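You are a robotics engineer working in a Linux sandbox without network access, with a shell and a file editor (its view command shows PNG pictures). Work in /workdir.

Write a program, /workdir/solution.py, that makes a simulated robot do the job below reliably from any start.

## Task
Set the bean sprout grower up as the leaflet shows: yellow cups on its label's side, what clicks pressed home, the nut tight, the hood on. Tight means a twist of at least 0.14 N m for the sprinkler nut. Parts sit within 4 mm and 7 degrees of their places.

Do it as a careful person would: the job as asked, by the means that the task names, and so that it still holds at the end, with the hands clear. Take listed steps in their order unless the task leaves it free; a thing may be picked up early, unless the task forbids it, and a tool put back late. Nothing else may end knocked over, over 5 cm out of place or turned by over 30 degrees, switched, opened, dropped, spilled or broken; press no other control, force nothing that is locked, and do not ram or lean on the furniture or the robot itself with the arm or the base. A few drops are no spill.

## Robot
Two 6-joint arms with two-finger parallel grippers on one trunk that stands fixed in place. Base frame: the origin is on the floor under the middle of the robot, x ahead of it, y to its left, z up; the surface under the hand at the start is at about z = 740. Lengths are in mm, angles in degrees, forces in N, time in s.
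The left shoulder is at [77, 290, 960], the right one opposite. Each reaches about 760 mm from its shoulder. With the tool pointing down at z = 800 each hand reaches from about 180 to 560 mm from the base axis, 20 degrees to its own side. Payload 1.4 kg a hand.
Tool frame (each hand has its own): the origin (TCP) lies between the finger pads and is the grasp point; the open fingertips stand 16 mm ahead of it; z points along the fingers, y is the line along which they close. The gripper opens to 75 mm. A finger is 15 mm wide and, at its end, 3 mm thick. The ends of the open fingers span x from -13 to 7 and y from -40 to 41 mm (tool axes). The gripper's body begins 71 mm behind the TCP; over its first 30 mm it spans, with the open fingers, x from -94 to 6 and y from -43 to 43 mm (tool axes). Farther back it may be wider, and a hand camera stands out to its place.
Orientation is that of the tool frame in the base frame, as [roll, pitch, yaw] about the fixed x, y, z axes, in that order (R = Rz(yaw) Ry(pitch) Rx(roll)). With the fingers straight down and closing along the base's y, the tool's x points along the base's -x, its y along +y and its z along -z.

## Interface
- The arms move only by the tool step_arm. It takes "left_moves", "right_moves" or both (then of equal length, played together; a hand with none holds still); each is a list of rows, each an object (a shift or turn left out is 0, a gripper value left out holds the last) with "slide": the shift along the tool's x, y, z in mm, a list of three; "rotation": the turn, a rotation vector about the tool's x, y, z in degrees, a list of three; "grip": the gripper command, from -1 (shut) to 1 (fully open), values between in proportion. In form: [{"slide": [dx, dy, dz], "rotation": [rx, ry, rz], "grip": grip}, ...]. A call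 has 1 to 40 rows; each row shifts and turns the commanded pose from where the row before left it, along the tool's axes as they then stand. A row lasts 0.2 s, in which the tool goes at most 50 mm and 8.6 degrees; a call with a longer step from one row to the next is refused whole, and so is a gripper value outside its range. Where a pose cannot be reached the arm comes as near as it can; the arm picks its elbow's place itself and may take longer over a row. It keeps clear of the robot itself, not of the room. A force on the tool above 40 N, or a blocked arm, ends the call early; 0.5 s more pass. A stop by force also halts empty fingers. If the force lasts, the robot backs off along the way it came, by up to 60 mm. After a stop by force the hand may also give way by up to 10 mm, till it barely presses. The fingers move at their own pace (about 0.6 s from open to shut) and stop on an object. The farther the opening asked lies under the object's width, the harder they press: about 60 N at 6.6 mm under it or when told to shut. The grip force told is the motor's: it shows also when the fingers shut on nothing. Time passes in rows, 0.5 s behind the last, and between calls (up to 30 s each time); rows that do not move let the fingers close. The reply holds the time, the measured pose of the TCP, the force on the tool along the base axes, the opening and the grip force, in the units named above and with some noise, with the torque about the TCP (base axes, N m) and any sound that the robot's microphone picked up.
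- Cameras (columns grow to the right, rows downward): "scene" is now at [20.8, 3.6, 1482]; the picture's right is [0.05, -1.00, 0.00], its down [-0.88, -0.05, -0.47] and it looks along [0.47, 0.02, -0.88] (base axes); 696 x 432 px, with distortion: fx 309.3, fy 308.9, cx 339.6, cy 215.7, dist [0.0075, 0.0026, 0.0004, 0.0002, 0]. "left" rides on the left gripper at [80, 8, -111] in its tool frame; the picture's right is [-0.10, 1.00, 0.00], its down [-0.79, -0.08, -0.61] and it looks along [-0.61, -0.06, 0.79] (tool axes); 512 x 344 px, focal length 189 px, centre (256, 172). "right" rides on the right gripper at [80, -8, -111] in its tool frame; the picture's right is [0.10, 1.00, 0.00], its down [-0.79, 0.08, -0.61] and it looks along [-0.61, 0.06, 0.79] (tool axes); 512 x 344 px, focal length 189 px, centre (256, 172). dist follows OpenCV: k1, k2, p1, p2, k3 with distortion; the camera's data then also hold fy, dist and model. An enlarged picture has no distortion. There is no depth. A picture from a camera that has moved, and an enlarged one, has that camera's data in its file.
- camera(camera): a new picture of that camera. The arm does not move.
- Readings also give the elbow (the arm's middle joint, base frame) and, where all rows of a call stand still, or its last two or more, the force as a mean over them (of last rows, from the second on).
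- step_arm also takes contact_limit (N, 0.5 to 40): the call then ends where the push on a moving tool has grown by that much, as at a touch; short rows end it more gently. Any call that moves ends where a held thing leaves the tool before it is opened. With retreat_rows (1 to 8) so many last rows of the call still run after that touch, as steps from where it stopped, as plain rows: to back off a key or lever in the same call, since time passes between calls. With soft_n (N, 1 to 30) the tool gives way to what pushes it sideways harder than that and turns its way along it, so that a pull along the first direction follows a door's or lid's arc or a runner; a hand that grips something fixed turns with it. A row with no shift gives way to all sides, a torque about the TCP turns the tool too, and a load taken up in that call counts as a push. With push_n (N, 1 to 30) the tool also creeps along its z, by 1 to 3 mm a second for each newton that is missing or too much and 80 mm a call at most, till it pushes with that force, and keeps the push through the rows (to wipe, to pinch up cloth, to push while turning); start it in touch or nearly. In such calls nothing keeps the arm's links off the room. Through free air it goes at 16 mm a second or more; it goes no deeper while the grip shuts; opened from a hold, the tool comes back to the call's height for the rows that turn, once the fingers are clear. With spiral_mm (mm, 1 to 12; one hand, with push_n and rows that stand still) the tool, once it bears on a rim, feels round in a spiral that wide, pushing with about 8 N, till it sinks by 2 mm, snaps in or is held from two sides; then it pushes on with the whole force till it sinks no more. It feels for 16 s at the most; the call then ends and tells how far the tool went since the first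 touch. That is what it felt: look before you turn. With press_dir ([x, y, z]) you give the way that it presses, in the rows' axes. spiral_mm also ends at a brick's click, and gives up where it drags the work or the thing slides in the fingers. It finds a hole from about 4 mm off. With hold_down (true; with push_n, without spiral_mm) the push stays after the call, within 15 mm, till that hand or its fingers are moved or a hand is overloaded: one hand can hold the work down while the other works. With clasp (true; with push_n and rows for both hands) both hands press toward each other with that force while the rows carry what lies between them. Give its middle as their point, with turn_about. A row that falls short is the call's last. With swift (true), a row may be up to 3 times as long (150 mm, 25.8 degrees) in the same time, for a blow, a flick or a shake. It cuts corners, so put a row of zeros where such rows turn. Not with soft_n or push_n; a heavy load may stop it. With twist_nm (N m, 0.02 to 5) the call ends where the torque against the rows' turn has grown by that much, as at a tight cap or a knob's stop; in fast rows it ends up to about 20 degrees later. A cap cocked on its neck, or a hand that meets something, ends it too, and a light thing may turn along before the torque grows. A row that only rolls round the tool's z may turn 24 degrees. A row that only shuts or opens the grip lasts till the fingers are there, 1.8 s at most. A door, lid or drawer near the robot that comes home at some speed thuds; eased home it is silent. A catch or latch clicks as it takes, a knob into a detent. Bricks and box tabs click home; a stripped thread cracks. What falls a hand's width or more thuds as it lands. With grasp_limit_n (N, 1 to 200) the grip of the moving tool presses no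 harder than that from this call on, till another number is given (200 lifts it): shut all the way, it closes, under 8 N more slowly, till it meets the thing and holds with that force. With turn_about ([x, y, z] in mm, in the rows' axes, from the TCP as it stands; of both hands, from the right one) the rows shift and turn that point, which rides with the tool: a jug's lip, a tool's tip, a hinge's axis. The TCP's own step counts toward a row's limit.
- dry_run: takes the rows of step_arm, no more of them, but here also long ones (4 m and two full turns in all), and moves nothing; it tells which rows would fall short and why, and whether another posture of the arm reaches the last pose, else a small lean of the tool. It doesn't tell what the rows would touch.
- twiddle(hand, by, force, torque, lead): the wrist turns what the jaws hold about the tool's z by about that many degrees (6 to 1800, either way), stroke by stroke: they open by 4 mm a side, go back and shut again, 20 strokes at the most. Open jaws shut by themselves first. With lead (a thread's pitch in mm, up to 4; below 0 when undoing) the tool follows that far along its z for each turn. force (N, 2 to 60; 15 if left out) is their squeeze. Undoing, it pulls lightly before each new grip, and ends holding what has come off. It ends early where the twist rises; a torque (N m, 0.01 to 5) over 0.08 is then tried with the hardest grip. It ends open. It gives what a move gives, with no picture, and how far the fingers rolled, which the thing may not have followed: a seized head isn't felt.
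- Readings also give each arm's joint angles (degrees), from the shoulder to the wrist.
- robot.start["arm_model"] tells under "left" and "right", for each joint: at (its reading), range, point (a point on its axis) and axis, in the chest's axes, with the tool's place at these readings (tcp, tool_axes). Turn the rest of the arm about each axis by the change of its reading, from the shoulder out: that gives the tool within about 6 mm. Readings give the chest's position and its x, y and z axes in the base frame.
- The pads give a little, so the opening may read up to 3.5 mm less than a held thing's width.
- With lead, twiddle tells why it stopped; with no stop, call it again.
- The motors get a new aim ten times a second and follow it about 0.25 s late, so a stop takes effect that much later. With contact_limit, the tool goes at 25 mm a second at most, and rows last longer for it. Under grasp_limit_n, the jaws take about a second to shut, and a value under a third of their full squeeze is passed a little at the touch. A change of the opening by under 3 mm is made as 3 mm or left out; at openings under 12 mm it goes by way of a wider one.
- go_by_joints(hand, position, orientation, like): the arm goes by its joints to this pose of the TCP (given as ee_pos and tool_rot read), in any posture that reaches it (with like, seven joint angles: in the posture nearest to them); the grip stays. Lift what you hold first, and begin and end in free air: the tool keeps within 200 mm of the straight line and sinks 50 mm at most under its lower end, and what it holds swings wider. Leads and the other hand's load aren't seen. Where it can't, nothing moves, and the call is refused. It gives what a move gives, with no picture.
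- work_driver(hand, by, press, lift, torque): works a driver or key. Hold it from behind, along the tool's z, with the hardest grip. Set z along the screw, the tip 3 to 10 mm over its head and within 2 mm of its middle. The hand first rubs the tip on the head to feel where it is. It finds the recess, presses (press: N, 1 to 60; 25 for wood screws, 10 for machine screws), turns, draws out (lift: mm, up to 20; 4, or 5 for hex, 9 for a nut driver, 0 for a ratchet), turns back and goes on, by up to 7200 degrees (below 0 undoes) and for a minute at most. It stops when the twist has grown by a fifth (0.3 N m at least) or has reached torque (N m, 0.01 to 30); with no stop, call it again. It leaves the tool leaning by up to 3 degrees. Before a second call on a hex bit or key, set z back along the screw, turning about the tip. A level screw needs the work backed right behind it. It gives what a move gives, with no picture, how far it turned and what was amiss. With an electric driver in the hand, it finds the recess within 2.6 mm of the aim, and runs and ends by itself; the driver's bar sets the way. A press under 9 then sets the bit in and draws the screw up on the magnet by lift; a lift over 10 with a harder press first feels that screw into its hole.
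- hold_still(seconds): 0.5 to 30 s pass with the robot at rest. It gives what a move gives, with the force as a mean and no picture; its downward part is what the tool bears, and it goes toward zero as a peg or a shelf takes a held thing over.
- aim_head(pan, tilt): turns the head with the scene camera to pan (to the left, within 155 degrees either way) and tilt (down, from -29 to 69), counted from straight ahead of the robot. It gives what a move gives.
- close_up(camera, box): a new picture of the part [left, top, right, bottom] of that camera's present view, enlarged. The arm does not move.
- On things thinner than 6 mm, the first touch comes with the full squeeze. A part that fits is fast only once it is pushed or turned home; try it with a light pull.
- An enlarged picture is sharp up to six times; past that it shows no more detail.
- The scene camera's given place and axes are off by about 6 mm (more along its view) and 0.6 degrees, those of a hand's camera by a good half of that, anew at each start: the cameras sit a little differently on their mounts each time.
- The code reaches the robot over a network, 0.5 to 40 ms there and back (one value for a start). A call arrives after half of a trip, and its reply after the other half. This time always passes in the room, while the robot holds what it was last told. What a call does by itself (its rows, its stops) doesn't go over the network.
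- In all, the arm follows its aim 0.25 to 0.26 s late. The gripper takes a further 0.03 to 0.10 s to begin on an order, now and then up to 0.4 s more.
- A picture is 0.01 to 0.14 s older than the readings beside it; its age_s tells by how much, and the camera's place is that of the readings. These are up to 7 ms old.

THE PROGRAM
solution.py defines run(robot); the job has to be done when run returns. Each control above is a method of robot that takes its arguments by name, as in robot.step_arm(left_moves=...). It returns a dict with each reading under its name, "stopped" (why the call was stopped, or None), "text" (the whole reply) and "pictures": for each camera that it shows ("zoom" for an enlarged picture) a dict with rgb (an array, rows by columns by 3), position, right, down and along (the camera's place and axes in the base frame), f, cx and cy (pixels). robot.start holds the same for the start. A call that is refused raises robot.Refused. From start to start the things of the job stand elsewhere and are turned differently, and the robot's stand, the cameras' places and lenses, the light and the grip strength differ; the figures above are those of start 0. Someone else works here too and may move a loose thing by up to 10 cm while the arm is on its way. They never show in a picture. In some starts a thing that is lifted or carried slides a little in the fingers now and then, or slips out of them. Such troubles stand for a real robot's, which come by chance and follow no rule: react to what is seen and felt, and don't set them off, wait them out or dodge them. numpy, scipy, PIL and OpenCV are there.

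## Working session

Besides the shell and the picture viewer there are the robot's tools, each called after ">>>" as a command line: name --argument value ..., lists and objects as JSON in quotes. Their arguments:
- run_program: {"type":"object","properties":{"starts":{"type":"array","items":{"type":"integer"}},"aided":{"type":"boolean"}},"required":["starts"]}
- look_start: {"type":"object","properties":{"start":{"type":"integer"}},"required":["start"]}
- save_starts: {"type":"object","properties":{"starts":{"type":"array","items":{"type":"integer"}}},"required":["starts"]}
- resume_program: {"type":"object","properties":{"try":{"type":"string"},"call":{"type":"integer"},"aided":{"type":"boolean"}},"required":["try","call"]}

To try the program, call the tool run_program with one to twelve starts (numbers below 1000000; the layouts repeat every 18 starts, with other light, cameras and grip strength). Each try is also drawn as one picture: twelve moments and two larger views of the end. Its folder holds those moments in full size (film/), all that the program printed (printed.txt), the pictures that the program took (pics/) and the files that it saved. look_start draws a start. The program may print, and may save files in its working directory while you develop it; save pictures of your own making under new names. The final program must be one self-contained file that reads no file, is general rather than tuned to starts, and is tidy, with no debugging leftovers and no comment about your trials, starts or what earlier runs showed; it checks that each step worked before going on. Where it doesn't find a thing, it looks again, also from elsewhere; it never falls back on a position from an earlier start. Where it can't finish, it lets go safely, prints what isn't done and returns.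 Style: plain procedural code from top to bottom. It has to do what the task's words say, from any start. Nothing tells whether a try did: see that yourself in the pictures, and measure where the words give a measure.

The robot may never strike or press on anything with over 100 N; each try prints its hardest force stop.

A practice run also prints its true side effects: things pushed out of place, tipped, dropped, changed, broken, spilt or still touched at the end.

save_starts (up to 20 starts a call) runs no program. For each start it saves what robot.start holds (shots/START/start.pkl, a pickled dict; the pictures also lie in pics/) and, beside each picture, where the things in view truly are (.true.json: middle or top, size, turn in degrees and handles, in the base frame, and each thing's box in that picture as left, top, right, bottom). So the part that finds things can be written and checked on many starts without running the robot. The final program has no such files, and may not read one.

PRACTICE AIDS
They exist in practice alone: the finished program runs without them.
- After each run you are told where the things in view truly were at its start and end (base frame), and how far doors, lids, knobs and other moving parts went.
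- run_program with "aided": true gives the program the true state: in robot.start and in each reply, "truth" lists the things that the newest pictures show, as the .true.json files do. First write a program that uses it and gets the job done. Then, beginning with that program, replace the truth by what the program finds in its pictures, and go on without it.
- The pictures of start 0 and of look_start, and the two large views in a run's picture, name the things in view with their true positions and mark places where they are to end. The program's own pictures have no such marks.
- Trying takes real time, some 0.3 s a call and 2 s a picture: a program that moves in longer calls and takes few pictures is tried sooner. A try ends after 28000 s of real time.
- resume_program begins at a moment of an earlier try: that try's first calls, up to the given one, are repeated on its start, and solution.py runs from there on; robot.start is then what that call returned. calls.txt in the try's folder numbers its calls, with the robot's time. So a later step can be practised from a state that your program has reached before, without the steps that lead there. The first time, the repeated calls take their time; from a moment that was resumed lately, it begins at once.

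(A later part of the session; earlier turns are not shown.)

View /workdir/pics/a.png

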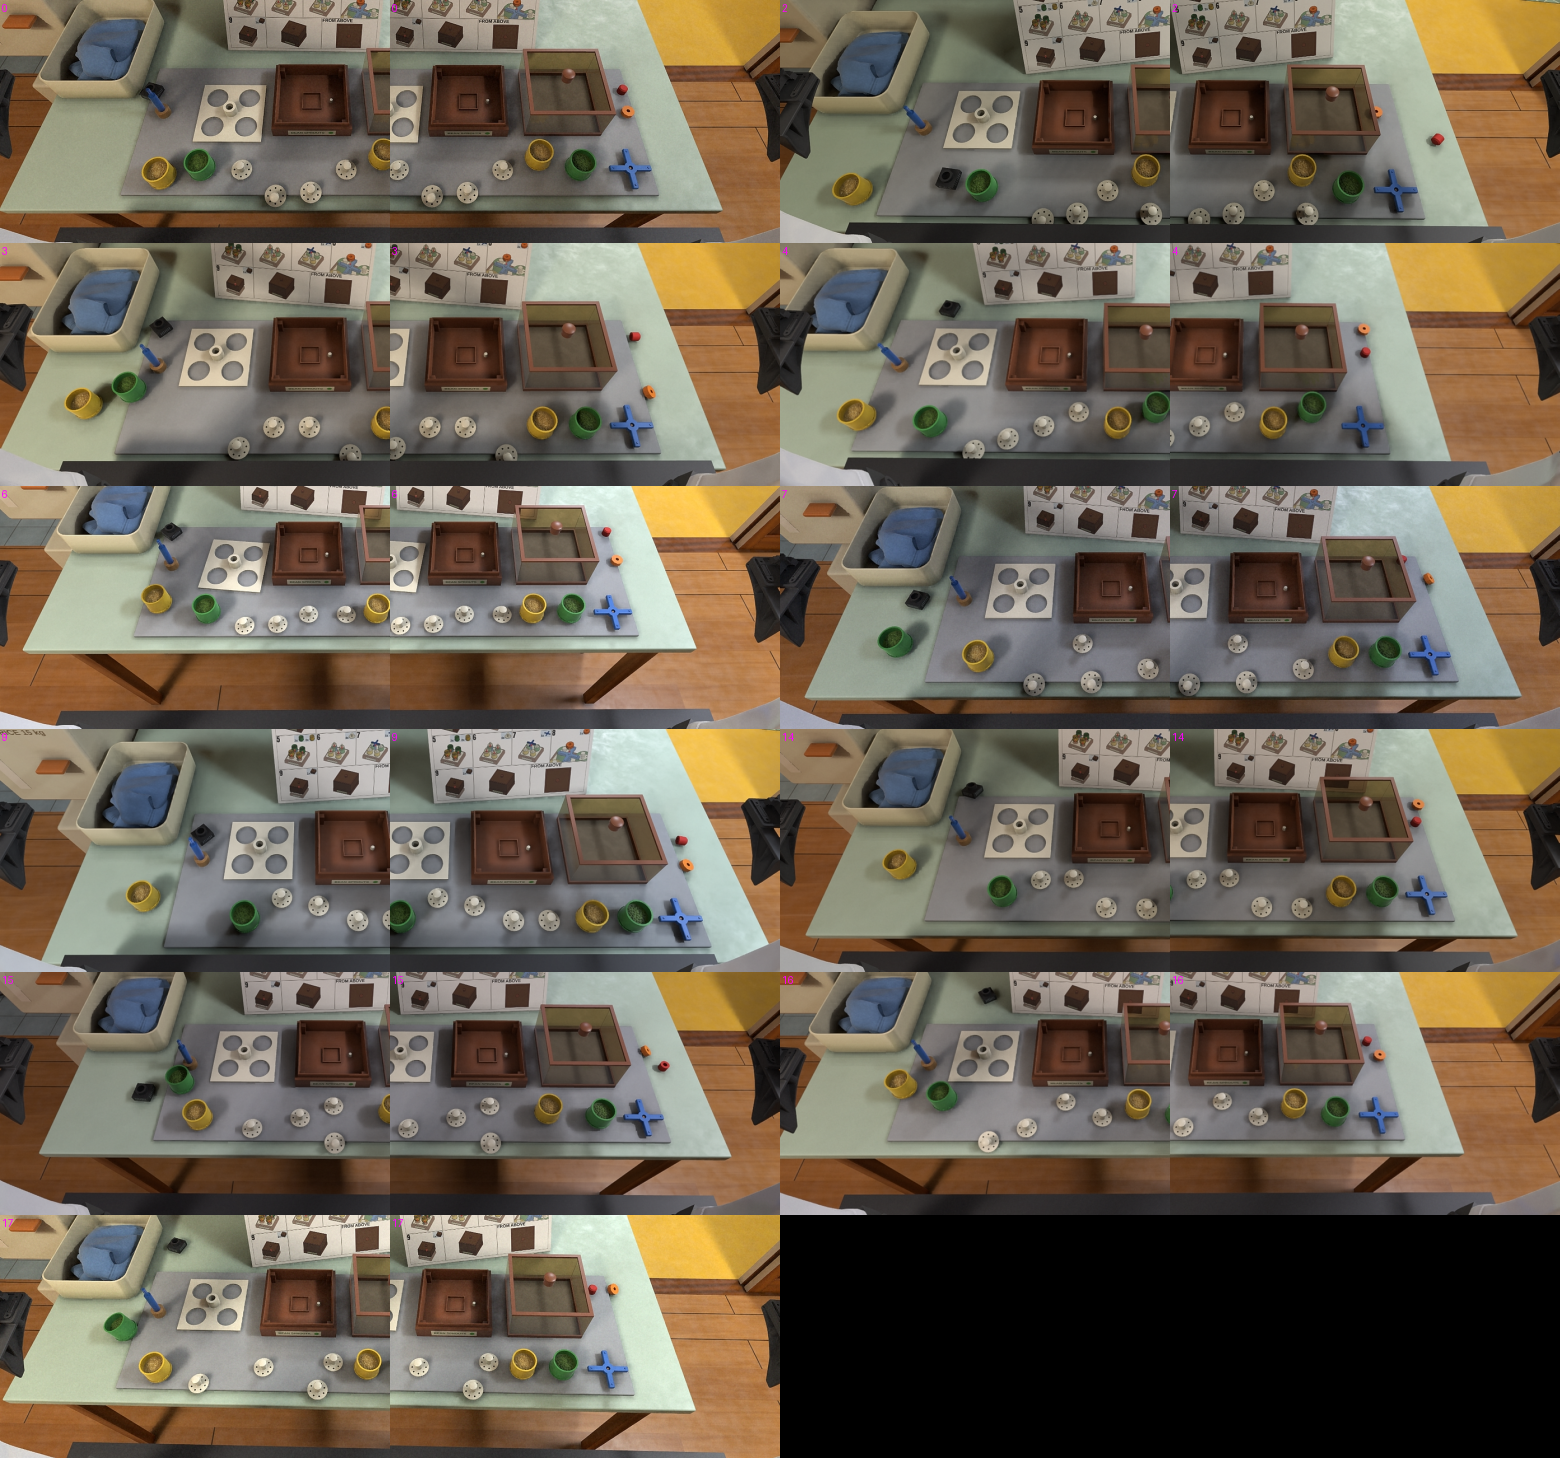

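```bash
cd /workdir && ls -la . dev runs
```

```text
.:
total 44
drwxr-xr-x  7 agent agent 4096 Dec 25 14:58 .
drwxr-xr-x 22 root  root  4096 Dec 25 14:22 ..
drwxr-xr-x  2 agent agent 4096 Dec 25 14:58 dev
drwxr-xr-x  2 agent agent 4096 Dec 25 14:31 pics
drwxr-xr-x 20 agent agent 4096 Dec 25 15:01 runs
drwxr-xr-x 20 agent agent 4096 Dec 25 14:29 shots
-rw-r--r--  1 agent agent 9349 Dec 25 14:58 solution.py
drwxr-xr-x  3 agent agent 4096 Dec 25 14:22 start0

dev:
total 140
drwxr-xr-x 2 agent agent  4096 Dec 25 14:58 .
drwxr-xr-x 7 agent agent  4096 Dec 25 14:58 ..
-rw-r--r-- 1 agent agent  1442 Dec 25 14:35 an1.py
-rw-r--r-- 1 agent agent  1785 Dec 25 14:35 an2.py
-rw-r--r-- 1 agent agent   946 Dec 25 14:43 c1.py
-rw-r--r-- 1 agent agent  1845 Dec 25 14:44 c2.py
-rw-r--r-- 1 agent agent  2006 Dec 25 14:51 c3.py
-rw-r--r-- 1 agent agent  1718 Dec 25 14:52 c4.py
-rw-r--r-- 1 agent agent  1917 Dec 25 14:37 e2.py
-rw-r--r-- 1 agent agent  3235 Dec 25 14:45 e3.py
-rw-r--r-- 1 agent agent  1825 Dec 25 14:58 e4.py
-rw-r--r-- 1 agent agent  4379 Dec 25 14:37 kin.py
-rw-r--r-- 1 agent agent 56306 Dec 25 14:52 kindata.pkl
-rw-r--r-- 1 agent agent   646 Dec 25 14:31 mont.py
-rw-r--r-- 1 agent agent  3145 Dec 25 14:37 mot0.py
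-rw-r--r-- 1 agent agent  2376 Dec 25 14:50 shapes0.py
-rw-r--r-- 1 agent agent   328 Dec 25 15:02 t.py
-rw-r--r-- 1 agent agent  3211 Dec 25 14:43 tools.py
-rw-r--r-- 1 agent agent 11065 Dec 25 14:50 vis.py

runs:
total 80
drwxr-xr-x 20 agent agent 4096 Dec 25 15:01 .
drwxr-xr-x  7 agent agent 4096 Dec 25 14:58 ..
drwxr-xr-x  3 agent agent 4096 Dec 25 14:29 002_start1
drwxr-xr-x  4 agent agent 4096 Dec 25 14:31 003_start0
drwxr-xr-x  4 agent agent 4096 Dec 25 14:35 004_start0
drwxr-xr-x  4 agent agent 4096 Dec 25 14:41 005_start0
drwxr-xr-x  4 agent agent 4096 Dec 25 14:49 006_start0
drwxr-xr-x  4 agent agent 4096 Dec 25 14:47 006_start15
drwxr-xr-x  4 agent agent 4096 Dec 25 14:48 006_start3
drwxr-xr-x  4 agent agent 4096 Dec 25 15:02 007_start0
drwxr-xr-x  4 agent agent 4096 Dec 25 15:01 007_start14
drwxr-xr-x  4 agent agent 4096 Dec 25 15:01 007_start15
drwxr-xr-x  4 agent agent 4096 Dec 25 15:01 007_start16
drwxr-xr-x  4 agent agent 4096 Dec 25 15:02 007_start17
drwxr-xr-x  4 agent agent 4096 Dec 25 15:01 007_start2
drwxr-xr-x  4 agent agent 4096 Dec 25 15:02 007_start3
drwxr-xr-x  4 agent agent 4096 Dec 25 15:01 007_start4
drwxr-xr-x  4 agent agent 4096 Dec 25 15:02 007_start6
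drwxr-xr-x  4 agent agent 4096 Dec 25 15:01 007_start7
drwxr-xr-x  4 agent agent 4096 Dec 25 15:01 007_start9
```

```bash
cd /workdir && cat dev/kin.py dev/mot0.py
```

```text
import numpy as np
import cv2
from scipy.spatial.transform import Rotation

# ---------------------------------------------------------------- poses (mm, degrees)

def turn(axis, deg):
    """Rotation matrices about x, y or z (axis 0, 1, 2), for one angle or an array of them."""
    a = np.radians(np.asarray(deg, float))
    R = np.zeros(a.shape + (3, 3))
    i, j = (axis + 1) % 3, (axis + 2) % 3
    R[..., axis, axis] = 1
    R[..., i, i] = R[..., j, j] = np.cos(a)
    R[..., j, i] = np.sin(a)
    R[..., i, j] = -np.sin(a)
    return R


def frame(p=(0, 0, 0), R=np.eye(3)):
    p, R = np.asarray(p, float), np.asarray(R, float)
    T = np.zeros(np.broadcast_shapes(p.shape[:-1], R.shape[:-2]) + (4, 4))
    T[..., :3, :3], T[..., :3, 3], T[..., 3, 3] = R, p, 1
    return T


def inv(T):
    return np.linalg.inv(T)


def apply(T, points):
    return np.asarray(points, float) @ T[:3, :3].T + T[:3, 3]


def unit(v):
    v = np.asarray(v, float)
    return v / np.maximum(np.linalg.norm(v, axis=-1, keepdims=True), 1e-12)


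def rotvec(R):
    return Rotation.from_matrix(R).as_rotvec(degrees=True)


def rotmat(w):
    return Rotation.from_rotvec(np.array(w, float), degrees=True).as_matrix()


def shifted(T, d):
    return frame(T[..., :3, 3] + d, T[..., :3, :3])


def between(A, B, shares):
    """Poses on the straight way from A to B."""
    s = np.asarray(shares, float)[:, None]
    w = rotvec(A[:3, :3].T @ B[:3, :3])
    return frame(A[:3, 3] + s * (B[:3, 3] - A[:3, 3]), A[:3, :3] @ rotmat(s * w))


def tool_pose(p, yaw, lean):
    """Fingers down and closing level; lean > 0 tips them away from the hand's camera."""
    return frame(p, turn(2, yaw) @ turn(1, 180 - np.asarray(lean, float)))


# ---------------------------------------------------------------- the arms' kinematics

SIDE = {'left': 1, 'right': -1}
UPPER_ARM, FOREARM, WRIST_DROP = 264.0, np.array([245.0, 0, 60.0]), 74.0
WRIST_TO_TCP = np.array([43.8, 0, 166.25])
JOINT_LOW = np.array([-140, -88, 2, -88, -88, -118.0])
JOINT_HIGH = np.array([140, 118, 175, 88, 88, 118.0])


def shoulder(hand):
    return np.array([60.2, 0.1 + 300 * SIDE[hand], 960.0])


def chain(hand, q):
    """The tool's pose, and a point on and the direction of each joint's axis."""
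    q = np.asarray(q, float)
    R1 = turn(2, q[..., 0])
    R4 = R1 @ turn(1, q[..., 1] + q[..., 2] + q[..., 3] - 180)
    R5 = R4 @ turn(0, q[..., 4])
    R = R5 @ turn(2, q[..., 5]) @ turn(1, 180)
    p2 = shoulder(hand) + 20 * R1[..., 0]
    p3 = p2 + UPPER_ARM * (R1 @ turn(1, q[..., 1]))[..., 2]
    p4 = p3 + R1 @ turn(1, q[..., 1] + q[..., 2] - 90) @ FOREARM
    p5 = p4 - WRIST_DROP * R4[..., 2]
    points = np.stack([shoulder(hand) + 0 * p2, p2, p3, p4, p5, p5], -2)
    axes = np.stack([R1[..., 2], R1[..., 1], R1[..., 1], R1[..., 1], R4[..., 0], R5[..., 2]], -2)
    return frame(p5 + R @ WRIST_TO_TCP, R), points, axes


def forward(hand, q):
    return chain(hand, q)[0]


def jacobian(hand, q, point):
    """Motion of a point that rides with the tool (mm) and the tool's turn (rad), per radian of each joint."""
    _, points, axes = chain(hand, q)
    return np.vstack([np.cross(axes, point - points).T, axes.T])


def inverse(hand, T):
    """Joint angles for tool poses, and the degrees that are left to the nearest limit (below 0: out of reach)."""
    R = T[..., :3, :3] @ turn(1, 180)
    w = T[..., :3, 3] - T[..., :3, :3] @ WRIST_TO_TCP - shoulder(hand)
    q1 = np.degrees(np.arctan2(w[..., 1], w[..., 0]))
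    R = turn(2, -q1) @ R
    pitch = np.arctan2(R[..., 0, 2], R[..., 2, 2])
    q5 = np.degrees(np.arcsin(np.clip(-R[..., 1, 2], -1, 1)))
    q6 = np.degrees(np.arctan2(R[..., 1, 0], R[..., 1, 1]))
    out = np.hypot(w[..., 0], w[..., 1]) - 20 + WRIST_DROP * np.sin(pitch)
    up = w[..., 2] + WRIST_DROP * np.cos(pitch)
    fore, span = np.linalg.norm(FOREARM), np.hypot(out, up)
    bend = np.arccos(np.clip((span ** 2 - UPPER_ARM ** 2 - fore ** 2) / (2 * UPPER_ARM * fore), -1, 1))
    q2 = np.degrees(np.arctan2(out, up) - np.arctan2(fore * np.sin(bend), UPPER_ARM + fore * np.cos(bend)))
    q3 = np.degrees(bend + np.arctan2(FOREARM[2], FOREARM[0]))
    q = np.stack([q1, q2, q3, np.degrees(pitch) + 180 - q2 - q3, q5, q6], -1)
    room = np.minimum(q - JOINT_LOW, JOINT_HIGH - q).min(-1)
    return q, np.minimum(room, np.where(bend > 0, np.degrees(bend) - 10, UPPER_ARM + fore - span - 10))

import pickle, time
LOG=[]
ARM={}
def read_pose(r,h):
    return frame(r[h+'_ee_pos'],Rotation.from_euler('xyz',r[h+'_tool_rot'],degrees=True).as_matrix())
def call(robot,name,tag='',**k):
    r=getattr(robot,name)(**k)
    for h in SIDE:
        if h+'_ee_pos' in r:
            ARM[h]['pose']=read_pose(r,h); ARM[h]['q']=inverse(h,ARM[h]['pose'])[0]; ARM[h]['r']=r
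    LOG.append(dict(n=len(LOG)+1,name=name,tag=tag,args=k if name!='step_arm' else None,r={a:b for a,b in r.items() if a not in('pictures','text')},arm={h:{a:np.copy(b) for a,b in ARM[h].items() if a!='r'} for h in SIDE}))
    return r
def begin(robot):
    for h in SIDE:
        T=read_pose(robot.start,h)
        ARM[h]=dict(pose=T,q=inverse(h,T)[0],cmd=T,r=robot.start,lag=np.array([[-.25,-1.9,-1.0,-1.0,-.65,-.9],[.38,1.3,.85,.75,.6,.75]]))
def jump(robot,h,T,tag=''):
    ARM[h]['cmd']=T
    return call(robot,'go_by_joints',tag,hand=h,position=T[:3,3].tolist(),orientation=Rotation.from_matrix(T[:3,:3]).as_euler('xyz',degrees=True).tolist())
def send(robot,h,poses,tag='',grip=None,**k):
    rows=[];A=ARM[h]['cmd']
    for B in poses:
        n=int(max(np.linalg.norm(B[:3,3]-A[:3,3])/45,np.linalg.norm(rotvec(A[:3,:3].T@B[:3,:3]))/8))+1
        for C in between(A,B,np.arange(1,n+1)/n):
            D=inv(A)@C; rows.append({'slide':D[:3,3].tolist(),'rotation':rotvec(D[:3,:3]).tolist()}); A=C
    if grip is not None: rows[0]['grip']=grip
    ARM[h]['cmd']=A
    for i in range(0,len(rows),40):
        r=call(robot,'step_arm',tag,**{h+'_moves':rows[i:i+40]},**k)
    return r
def line(robot,h,T,tag='',step=25,rest=2):
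    a=ARM[h];A=a['pose']
    n=int(max(np.linalg.norm(T[:3,3]-A[:3,3])/step,np.linalg.norm(rotvec(A[:3,:3].T@T[:3,:3]))/6))+1
    qs,room=inverse(h,between(A,T,np.arange(1,n+1)/n))
    if room.min()<2: print('unreachable',tag,room.min()); return None
    q=a['q'];off=inverse(h,a['cmd'])[0]-q;q0=q.copy();out=[]
    for qn in qs:
        d=qn-q
        off=np.where(d>0.04,a['lag'][1],np.where(d<-0.04,a['lag'][0],off))
        out.append(forward(h,qn+off));q=qn
    r=send(robot,h,out+[out[-1]]*rest,tag)
    lag=inverse(h,a['cmd'])[0]-a['q']
    for j in range(6):
        if abs(d[j])>0.04:
            k=int(d[j]>0); moved=(a['q'][j]-q0[j])*np.sign(d[j])>0.06
            a['lag'][k,j]+=(lag[j]-a['lag'][k,j])*(0.7 if moved else 0)+(0 if moved else 0.15*np.sign(d[j]))
    LOG[-1]['goal']=T
    return r
def look(robot,cam,P,w,tag=''):
    p=call(robot,'camera',tag,camera=cam)['pictures'][cam]
    return zoom(robot,cam,p,P,w,tag),p
def zoom(robot,cam,p,P,w,tag=''):
    d=np.array(P)-p['position'];z=d@p['along'];H,W=p['rgb'].shape[:2]
    u=p['cx']+p['f']*(d@p['right'])/z;v=p['cy']+p['f']*(d@p['down'])/z
    a=min(max(w/z*p['f']/2,W/12),W/2);b=a*H/W
    u=np.clip(u,a,W-a);v=np.clip(v,b,H-b)
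    return call(robot,'close_up',tag,camera=cam,box=[int(u-a),int(v-b),int(u+a),int(v+b)])['pictures']['zoom']
def azimuth(h,p):
    return np.degrees(np.arctan2(p[1]-shoulder(h)[1],p[0]-shoulder(h)[0]))
def park(robot,h):
    return jump(robot,h,tool_pose([230,480*SIDE[h],1020],0,0),'park')
def save():
    pickle.dump(LOG,open('log.pkl','wb'))
```

```bash
cd /workdir && cat dev/vis.py dev/tools.py dev/shapes0.py
```

```text
# ---------------------------------------------------------------- shapes and their edges

def loft(rings, smooth=False):
    """The skin over closed rings of points: its triangles, and its edges with the normals on both sides."""
    A = np.asarray(rings, float)
    B = np.roll(A, -1, 1)
    normal = unit(np.cross(B[1:] - A[:-1], A[1:] - B[:-1]))
    around = np.stack([A[1:-1], B[1:-1], normal[:-1], normal[1:]], 2).reshape(-1, 4, 3)
    along = np.stack([A[:-1], A[1:], np.roll(normal, 1, 1), normal], 2).reshape(-1, 4, 3)
    edges = np.concatenate([around, along])
    cosine = (edges[:, 2] * edges[:, 3]).sum(1)
    faces = np.concatenate([np.stack(t, 2).reshape(-1, 3, 3) for t in ((A[:-1], B[:-1], B[1:]), (A[:-1], B[1:], A[1:]))])
    faces = faces[np.linalg.norm(np.cross(faces[:, 1] - faces[:, 0], faces[:, 2] - faces[:, 0]), axis=1) > 1e-6]
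    keep = cosine < 0.9999
    return dict(faces=faces, edges=edges[keep], sharp=(cosine[keep] < 0.87) & (not smooth))


def ring(r, z, sides=32, at=(0, 0), phase=0):
    a = np.radians(phase + np.arange(sides) * 360 / sides)
    return np.c_[at[0] + r * np.cos(a), at[1] + r * np.sin(a), np.full(sides, z)]


def oblong(x, y, z, at=(0, 0), per_side=1):
    corners = np.array([[x, y, 0], [-x, y, 0], [-x, -y, 0], [x, -y, 0], [x, y, 0]]) + [at[0], at[1], z]
    return np.concatenate([np.linspace(a, b, per_side, endpoint=False) for a, b in zip(corners, corners[1:])])


def lathe(profile, smooth=False, **how):
    return loft([ring(r, z, **how) for r, z in profile], smooth)


def square(profile, at=(0, 0)):
    return loft([oblong(r, r, z, at) for r, z in profile])


def block(x, y, low, high, at=(0, 0)):
    return loft([oblong(0, 0, low, at), oblong(x, y, low, at), oblong(x, y, high, at), oblong(0, 0, high, at)])


def join(*shapes):
    return {key: np.concatenate([s[key] for s in shapes]) for key in ('faces', 'edges', 'sharp')}


def moved(shape, T):
    edges = shape['edges'] @ T[:3, :3].T
    edges[:, :2] += T[:3, 3]
    return dict(faces=apply(T, shape['faces']), edges=edges, sharp=shape['sharp'])


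# ---------------------------------------------------------------- fitting shapes to pictures

def make_view(picture, pose=None):
    """A picture with its camera's pose (as told, unless a better one is given)."""
    rgb = picture['rgb']
    if pose is None:
        axes = np.array([picture[k] for k in ('right', 'down', 'along')]).T
        pose = frame(picture['position'], Rotation.from_matrix(axes).as_matrix())
    tone = cv2.GaussianBlur(np.log(rgb.astype(np.float32) + 24), (0, 0), 0.8)
    return dict(rgb=rgb, tone=tone, pose=pose, f=picture['f'], size=np.array(rgb.shape[1::-1]),
                centre=np.array([picture['cx'], picture['cy']]) - 0.5)


def pixels(view, points):
    """Where points, given in the camera's frame, show."""
    return view['centre'] + view['f'] * points[..., :2] / np.maximum(points[..., 2:], 1.0)


def hidden(points, faces, slack=0.6):
    """Which points lie behind the triangles (all in the camera's frame)."""
    a, b, c = faces[:, 0], faces[:, 1], faces[:, 2]
    normal = np.cross(b - a, c - a)
    offset = (normal * a).sum(1)
    a, b, c, normal, offset = (v[offset < 0] for v in (a, b, c, normal, offset))
    inside = np.ones((len(points), len(a)), bool)
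    for u, v in ((a, b), (b, c), (c, a)):
        inside &= points @ np.cross(u, v).T <= 0
    behind = (points @ normal.T - offset) / np.linalg.norm(normal, axis=1) < -0.05
    reach = 1 - slack / np.linalg.norm(points, axis=1, keepdims=True)
    return (inside & behind & (reach * (points @ normal.T) < offset)).any(1)


def edge_points(view, shape, T, blockers=None, count=400, margin=-3):
    """Points on the edges that the camera sees, and the edges' directions, in the shape's frame."""
    C = inv(view['pose']) @ T
    edges = shape['edges']
    to_eye = inv(C)[:3, 3] - (edges[:, 0] + edges[:, 1]) / 2
    front = (edges[:, 2:] * to_eye[:, None]).sum(2) > 0
    index = np.flatnonzero((front[:, 0] != front[:, 1]) | (shape['sharp'] & front.any(1)))
    length = np.linalg.norm(edges[index, 1] - edges[index, 0], axis=1)
    ends = np.cumsum(length)
    at = (np.arange(4 * count) + 0.5) * ends[-1] / (4 * count)
    k = np.searchsorted(ends, at)
    index, share = index[k], 1 - (ends[k] - at) / length[k]
    step = edges[index, 1] - edges[index, 0]
    points = edges[index, 0] + share[:, None] * step
    seen = apply(C, points)
    uv = pixels(view, seen)
    keep = np.flatnonzero((seen[:, 2] > 15) & (uv > -margin).all(1) & (uv < view['size'] + margin).all(1))
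    keep = keep[::max(1, round(len(keep) / (1.5 * count)))]
    faces = apply(C, shape['faces'])
    if blockers is not None:
        faces = np.concatenate([faces, apply(inv(view['pose']), blockers)])
    keep = keep[~hidden(seen[keep], faces)]
    view['dbg'] = index[keep], share[keep]
    return points[keep], unit(step[keep])


def edge_normals(view, seen, directions):
    uv = pixels(view, seen)
    tangent = unit(pixels(view, seen + 0.1 * directions) - uv)
    return uv, np.c_[-tangent[:, 1], tangent[:, 0]]


def find_edges(view, uv, normal, span):
    """For each point, the offset (pixels) of the likeliest edge along its normal, and that edge's weight."""
    steps = np.arange(-span - 2, span + 3)
    tangent = np.c_[normal[:, 1], -normal[:, 0]]
    profile = 0
    for side in (-2, 0, 2):
        at = (uv + side * tangent)[:, None] + steps[:, None] * normal[:, None]
        profile = profile + cv2.remap(view['tone'], at.astype(np.float32), None, cv2.INTER_LINEAR,
                                      borderMode=cv2.BORDER_REPLICATE) / 3
    slope = np.linalg.norm(profile[:, 2:] - profile[:, :-2], axis=2)
    before, here, after = slope[:, :-2], slope[:, 1:-1], slope[:, 2:]
    offset = steps[2:-2] + np.clip(0.5 * (after - before) / np.maximum(2 * here - before - after, 1e-6), -0.5, 0.5)
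    weight = np.where((here >= before) & (here >= after), here ** 2 / (here ** 2 + 0.07 ** 2), 0)
    if span <= 4:
        # an edge in the picture belongs to the nearest of the shape's edges that run side by side
        apart = uv - uv[:, None]
        across, lengthwise = (apart * normal[:, None]).sum(2), (apart * tangent[:, None]).sum(2)
        beside = (np.abs(normal @ normal.T) > 0.97) & (np.abs(lengthwise) < 12)
        beside &= np.abs(across) > 1.2 + 0.1 * np.abs(lengthwise)
        low = np.where(beside & (across < 0), across, -99).max(1, keepdims=True)
        high = np.where(beside & (across > 0), across, 99).min(1, keepdims=True)
        weight = weight * (offset > low / 2) * (offset < high / 2)
    best = (weight * np.exp(-(offset / span) ** 2)).argmax(1)[:, None]
    return np.take_along_axis(offset, best, 1)[:, 0], np.take_along_axis(weight, best, 1)[:, 0]


def refine(views, shape, T, doubt, blockers=None, spans=(10, 7, 5, 3, 2, 2), prior=None, count=400):
    """Pull the pose T onto the edges in the views. doubt: its spread along and about its own axes.

    Gives the pose, the share of the edges that were found, and the pose's information matrix."""
    prior = T if prior is None else prior
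    stiff = np.diag(1 / np.asarray(doubt, float) ** 2)
    for n, span in enumerate(spans):
        if n % 2 == 0:
            samples = [edge_points(v, shape, T, blockers, count) for v in views]
        rows, offsets, weights = [], [], []
        for view, (points, directions) in zip(views, samples):
            if len(points) < 5:
                continue
            C = inv(view['pose']) @ T
            seen = apply(C, points)
            uv, normal = edge_normals(view, seen, directions @ C[:3, :3].T)
            offset, weight = find_edges(view, uv, normal, span)
            pull = view['f'] / seen[:, 2:] * np.c_[normal, -(normal * seen[:, :2]).sum(1) / seen[:, 2]] @ C[:3, :3]
            rows.append(np.c_[pull, np.radians(np.cross(points, pull))])
            offsets.append(offset)
            weights.append(weight)
        if not rows:
            return T, 0.0, stiff
        J, offset, weight = np.concatenate(rows), np.concatenate(offsets), np.concatenate(weights)
        D = inv(T) @ prior
        back = np.r_[D[:3, 3], rotvec(D[:3, :3])]
        step = np.zeros(6)
        for width in (0.7 * span, 0.4 * span, 0.3 * span):
            w = 0.3 * weight / (1 + ((offset - J @ step) / width) ** 2) ** 2
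            info = J.T @ (w[:, None] * J)
            step = np.linalg.solve(info + stiff, J.T @ (w * offset) + stiff @ back)
        T = T @ frame(step[:3], rotmat(step[3:]))
    return T, float(np.mean(weight * np.exp(-((offset - J @ step) / 1.2) ** 2))), info


def edge_maps(view, blur):
    """Per direction, how near each pixel is to an edge of that direction."""
    if ('maps', blur) not in view:
        gx, gy = (cv2.Sobel(view['tone'], cv2.CV_32F, d, 1 - d) / 4 for d in (1, 0))
        xx, yy, xy = (gx * gx).sum(2), (gy * gy).sum(2), (gx * gy).sum(2)
        power = xx + yy
        angle = np.arctan2(2 * xy, xx - yy)
        strength = power / (power + 0.09 ** 2) * np.hypot(2 * xy, xx - yy) / (power + 1e-9)
        maps = []
        for k in range(12):
            m = (strength * np.maximum(np.cos(angle - k * np.pi / 6), 0) ** 4).astype(np.float32)
            m = cv2.dilate(m, np.ones((blur, blur), np.uint8))
            m = cv2.GaussianBlur(m, (0, 0), 0.5 * blur) - 0.7 * cv2.blur(m, (8 * blur + 1, 8 * blur + 1))
            maps.append(np.pad(m, 1, constant_values=0.1))
        view['maps', blur] = np.array(maps)
    return view['maps', blur]


def slide(view, shape, T, reach, blur=4, blockers=None, count=120):
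    """Slide the shape across the line of sight, by up to reach mm, to where its edges fit best."""
    C = inv(view['pose']) @ T
    scale = view['f'] / max(C[2, 3], 40.0)
    radius = min(reach * scale, 260)
    points, directions = edge_points(view, shape, T, blockers, count, margin=0.3 * radius)
    if len(points) < 5:
        return T, 0.0
    seen = apply(C, points)
    uv, normal = edge_normals(view, seen, directions @ C[:3, :3].T)
    kind = np.round(np.arctan2(normal[:, 1], normal[:, 0]) * 12 / np.pi).astype(int) % 12
    line = np.arange(-(radius // blur), radius // blur + 1) * blur
    shifts = np.stack(np.meshgrid(line, line), -1).reshape(-1, 2)
    shifts = shifts[np.linalg.norm(shifts, axis=1) <= radius]
    depth = np.median(seen[:, 2])
    at = np.clip(uv + shifts[:, None] * (depth / seen[:, 2:]) + 1.5, 0, view['size'] + 1).astype(int)
    score = edge_maps(view, blur)[kind, at[..., 1], at[..., 0]].mean(1)
    best = score.argmax()
    return shifted(T, view['pose'][:3, :2] @ shifts[best] * depth / view['f']), float(score[best])


def locate(view, shape, guesses, reach, doubt, blockers=None, keep=3, blur=4):
    """The best fit that starts from any of the guesses."""
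    found = sorted((slide(view, shape, T, reach, blur, blockers) for T in guesses), key=lambda r: -r[1])
    fits = [refine([view], shape, T, doubt, blockers, (2 * blur, 2 * blur, 6, 4, 3, 3, 2, 2), count=250)
            for T, _ in found[:keep]]
    return max(fits, key=lambda r: r[1])

import json,glob,pickle,os,sys
from PIL import Image, ImageDraw
np.set_printoptions(precision=2,suppress=True,linewidth=200)
def loadpic(path):
    d=json.load(open(path[:-4]+'.json')); d['rgb']=np.array(Image.open(path).convert('RGB')); return d
def loadlog(run):
    L=pickle.load(open(run+'/log.pkl','rb'))
    files=sorted(f for f in glob.glob(run+'/pics/*.png') if not os.path.basename(f).startswith('000'))
    files.sort(key=lambda f:int(os.path.basename(f).split('_')[0]))
    ent=[e for e in L if e['name'] in('camera','close_up')]
    assert len(ent)==len(files),(len(ent),len(files))
    for e,f in zip(ent,files): e['file']=f
    return L,ent
def overlay(view,items,scale=2,gamma=1.0,blockers=None):
    rgb=(255*(view['rgb']/255.)**gamma).astype(np.uint8)
    im=cv2.resize(rgb,None,fx=scale,fy=scale,interpolation=cv2.INTER_CUBIC)
    for shape,T in items:
        p,_=edge_points(view,shape,T,blockers,300)
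        for u in (pixels(view,apply(inv(view['pose'])@T,p))+0.5)*scale-0.5:
            cv2.circle(im,tuple(np.round(u*16).astype(int)),10,(0,255,255),-1,cv2.LINE_AA,4)
    return im
def sheet(ims,out,cols=2,labels=None):
    W=max(i.shape[1] for i in ims);H=max(i.shape[0] for i in ims)
    m=Image.new('RGB',(W*cols,H*((len(ims)+cols-1)//cols)))
    for k,i in enumerate(ims):
        i=Image.fromarray(i)
        if labels: ImageDraw.Draw(i).text((2,2),str(labels[k]),fill=(255,0,255))
        m.paste(i,((k%cols)*W,(k//cols)*H))
    m.save(out)
def ray_z(view,uv,z,T=np.eye(4)):
    C=inv(T)@view['pose']; d=C[:3,:3]@np.r_[(np.array(uv)-view['centre'])/view['f'],1]
    return C[:3,3]+d*(z-C[2,3])/d[2]
def fit_dims(build,par,free,views,Ts,doubt,rounds=(6,5,4,3,3,2,2),blockers=None):
    par=dict(par)
    for span in rounds:
        S=build(**par);rows=[];off=[];wt=[]
        dS=[build(**{**par,k:par[k]+0.01}) for k in free]
        for i,v in enumerate(views):
            p,d=edge_points(v,S,Ts[i],blockers[i] if blockers else None,700);ix,sh=v['dbg']
            C=inv(v['pose'])@Ts[i];seen=apply(C,p);uv,n=edge_normals(v,seen,d@C[:3,:3].T)
            o,w=find_edges(v,uv,n,span)
            pull=v['f']/seen[:,2:]*np.c_[n,-(n*seen[:,:2]).sum(1)/seen[:,2]]@C[:3,:3]
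            J=np.zeros((len(p),len(free)+6*len(views)))
            for k,s in enumerate(dS):
                e=s['edges'][ix];J[:,k]=((e[:,0]+sh[:,None]*(e[:,1]-e[:,0])-p)/0.01*pull).sum(1)
            J[:,len(free)+6*i:len(free)+6*i+6]=np.c_[pull,np.radians(np.cross(p,pull))]
            rows.append(J);off.append(o);wt.append(w)
        J=np.concatenate(rows);o=np.concatenate(off);w0=np.concatenate(wt)
        P=np.diag(1/np.r_[np.full(len(free),1.5),np.tile(doubt,len(views))]**2);x=np.zeros(J.shape[1])
        for width in (.7*span,.4*span,.3*span):
            w=0.3*w0/(1+((o-J@x)/width)**2)**2;H=J.T@(w[:,None]*J)+P;x=np.linalg.solve(H,J.T@(w*o))
        for k,n in enumerate(free): par[n]+=x[k]
        for i in range(len(views)):
            s=x[len(free)+6*i:][:6];Ts[i]=Ts[i]@frame(s[:3],rotmat(s[3:]))
    sd=np.sqrt(np.diag(np.linalg.inv(H)))
    print(' '.join('%s=%.2f(%.2f)'%(n,par[n],sd[k]) for k,n in enumerate(free)),'score %.2f'%np.mean(w0*np.exp(-((o-J@x)/1.2)**2)))
    return par,Ts
def tank(sh=38,lo=85.3,lt=48,lc=84.3,li=82,top=50,fl=6,pz=40,pi=70,so=23.7,si=21.5,sz=13,sy=-48,sr=5,s1=13,s2=16,sr2=3.5,sx=0):
    return join(square([(0,0),(92,0),(92,sh),(lo,sh),(lo,lt),(lc,top),(li,top),(li,fl),(0,fl)]),
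        square([(so+1,fl),(so,fl),(so,sz),(si,sz),(si,fl),(si-1,fl)]),
        lathe([(0,fl),(sr,fl),(sr,s1),(sr2,s2),(0,s2)],at=(sx,sy),sides=20),
        *[block((li-pi)/2,(li-pi)/2,fl,pz,(a*(li+pi)/2,b*(li+pi)/2)) for a in(1,-1) for b in(1,-1)])
def deck(h=79.5,t=4,c=40,r=26.2,bo=15,bi=9,top=30):
    q=[loft([oblong(h/2,h/2,0,(a*h/2,b*h/2),8),ring(r,0,32,(a*c,b*c),45),ring(r,t,32,(a*c,b*c),45),oblong(h/2,h/2,t,(a*h/2,b*h/2),8)]) for a in(1,-1) for b in(1,-1)]
    return join(square([(h-1,0),(h,0),(h,t),(h-1,t)]),lathe([(bo+1,t),(bo,t),(bo,top),(bi,top),(bi,0)]),*q)
def pump(h=20,t=20,bo=13,bi=8.5,top=30,d=18):
    return join(square([(0,0),(h,0),(h,t),(bo*.7,t)]),lathe([(bo+1,t),(bo,t),(bo,top),(bi,top),(bi,d),(0,d)]))
def cap(r=11,z=17.5,r2=8.5,top=20):
    return lathe([(0,0),(r,0),(r,z),(r2,top),(0,top)])
def nut(r=15,ri=4.3,top=15,lo=0):
    return join(lathe([(3,lo),(r,lo),(r,top),(3,top)],sides=10),loft([ring(ri+1,top+.01),ring(ri,top+.01),ring(ri,top-1)]))
def cup(r=27,ri=24,top=55,fr=29,f0=5,f1=8,rb=25):
    return lathe([(0,0),(rb,0),(rb,f0),(fr,f0),(fr,f1),(r,f1),(r,top),(ri,top),(ri,10),(0,10)],sides=48)
def weight(r=23,t=2.5,rs=7,z1=13,rk=9,z2=18.5,z3=27.5,rt=5,top=30.6):
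    return join(lathe([(0,0),(r,0),(r,t),(0,t)],sides=48),lathe([(0,t),(rs,t),(rs,z1),(rk,z2),(rk,z3),(rt,top),(0,top+.4)],smooth=True))
def riser(r=8,z=82,rs=4,top=107,ho=16,hi=8.8,hz=20):
    return join(lathe([(0,0),(r,0),(r,z),(rs,z),(rs,top-1),(rs-1,top),(0,top)]),lathe([(0,0),(ho,0),(ho,hz),(hi,hz),(hi,0)]))
def cross(l=45,w=5.5,z0=0.5,z1=9.5,r=13,ri=4.6,top=10):
    return join(lathe([(ri,4),(ri,0),(r,0),(r,top),(ri,top),(ri,4)]),*[moved(block((l-r+1)/2,w,z0,z1,((l+r-1)/2,0)),frame(R=turn(2,a))) for a in(0,90,180,270)])
def hood(h=90.5,i=82,z0=98,z1=103,b=6,bi=86,rs=12,k1=112,rk=14,k2=119,k3=125,rt=7,top=128.6):
    return join(square([(i+1,z0),(h,z0),(h,z1),(i,z1),(i,z0),(i+1,z0)]),square([(bi+1,0),(h,0),(h,b),(bi,b),(bi,0),(bi+1,0)]),lathe([(0,z1),(rs,z1),(rs,k1),(rk,k2),(rk,k3),(rt,top),(0,top+.4)],smooth=True))
import inspect
def defaults(f): return {k:float(p.default) for k,p in inspect.signature(f).parameters.items()}
```

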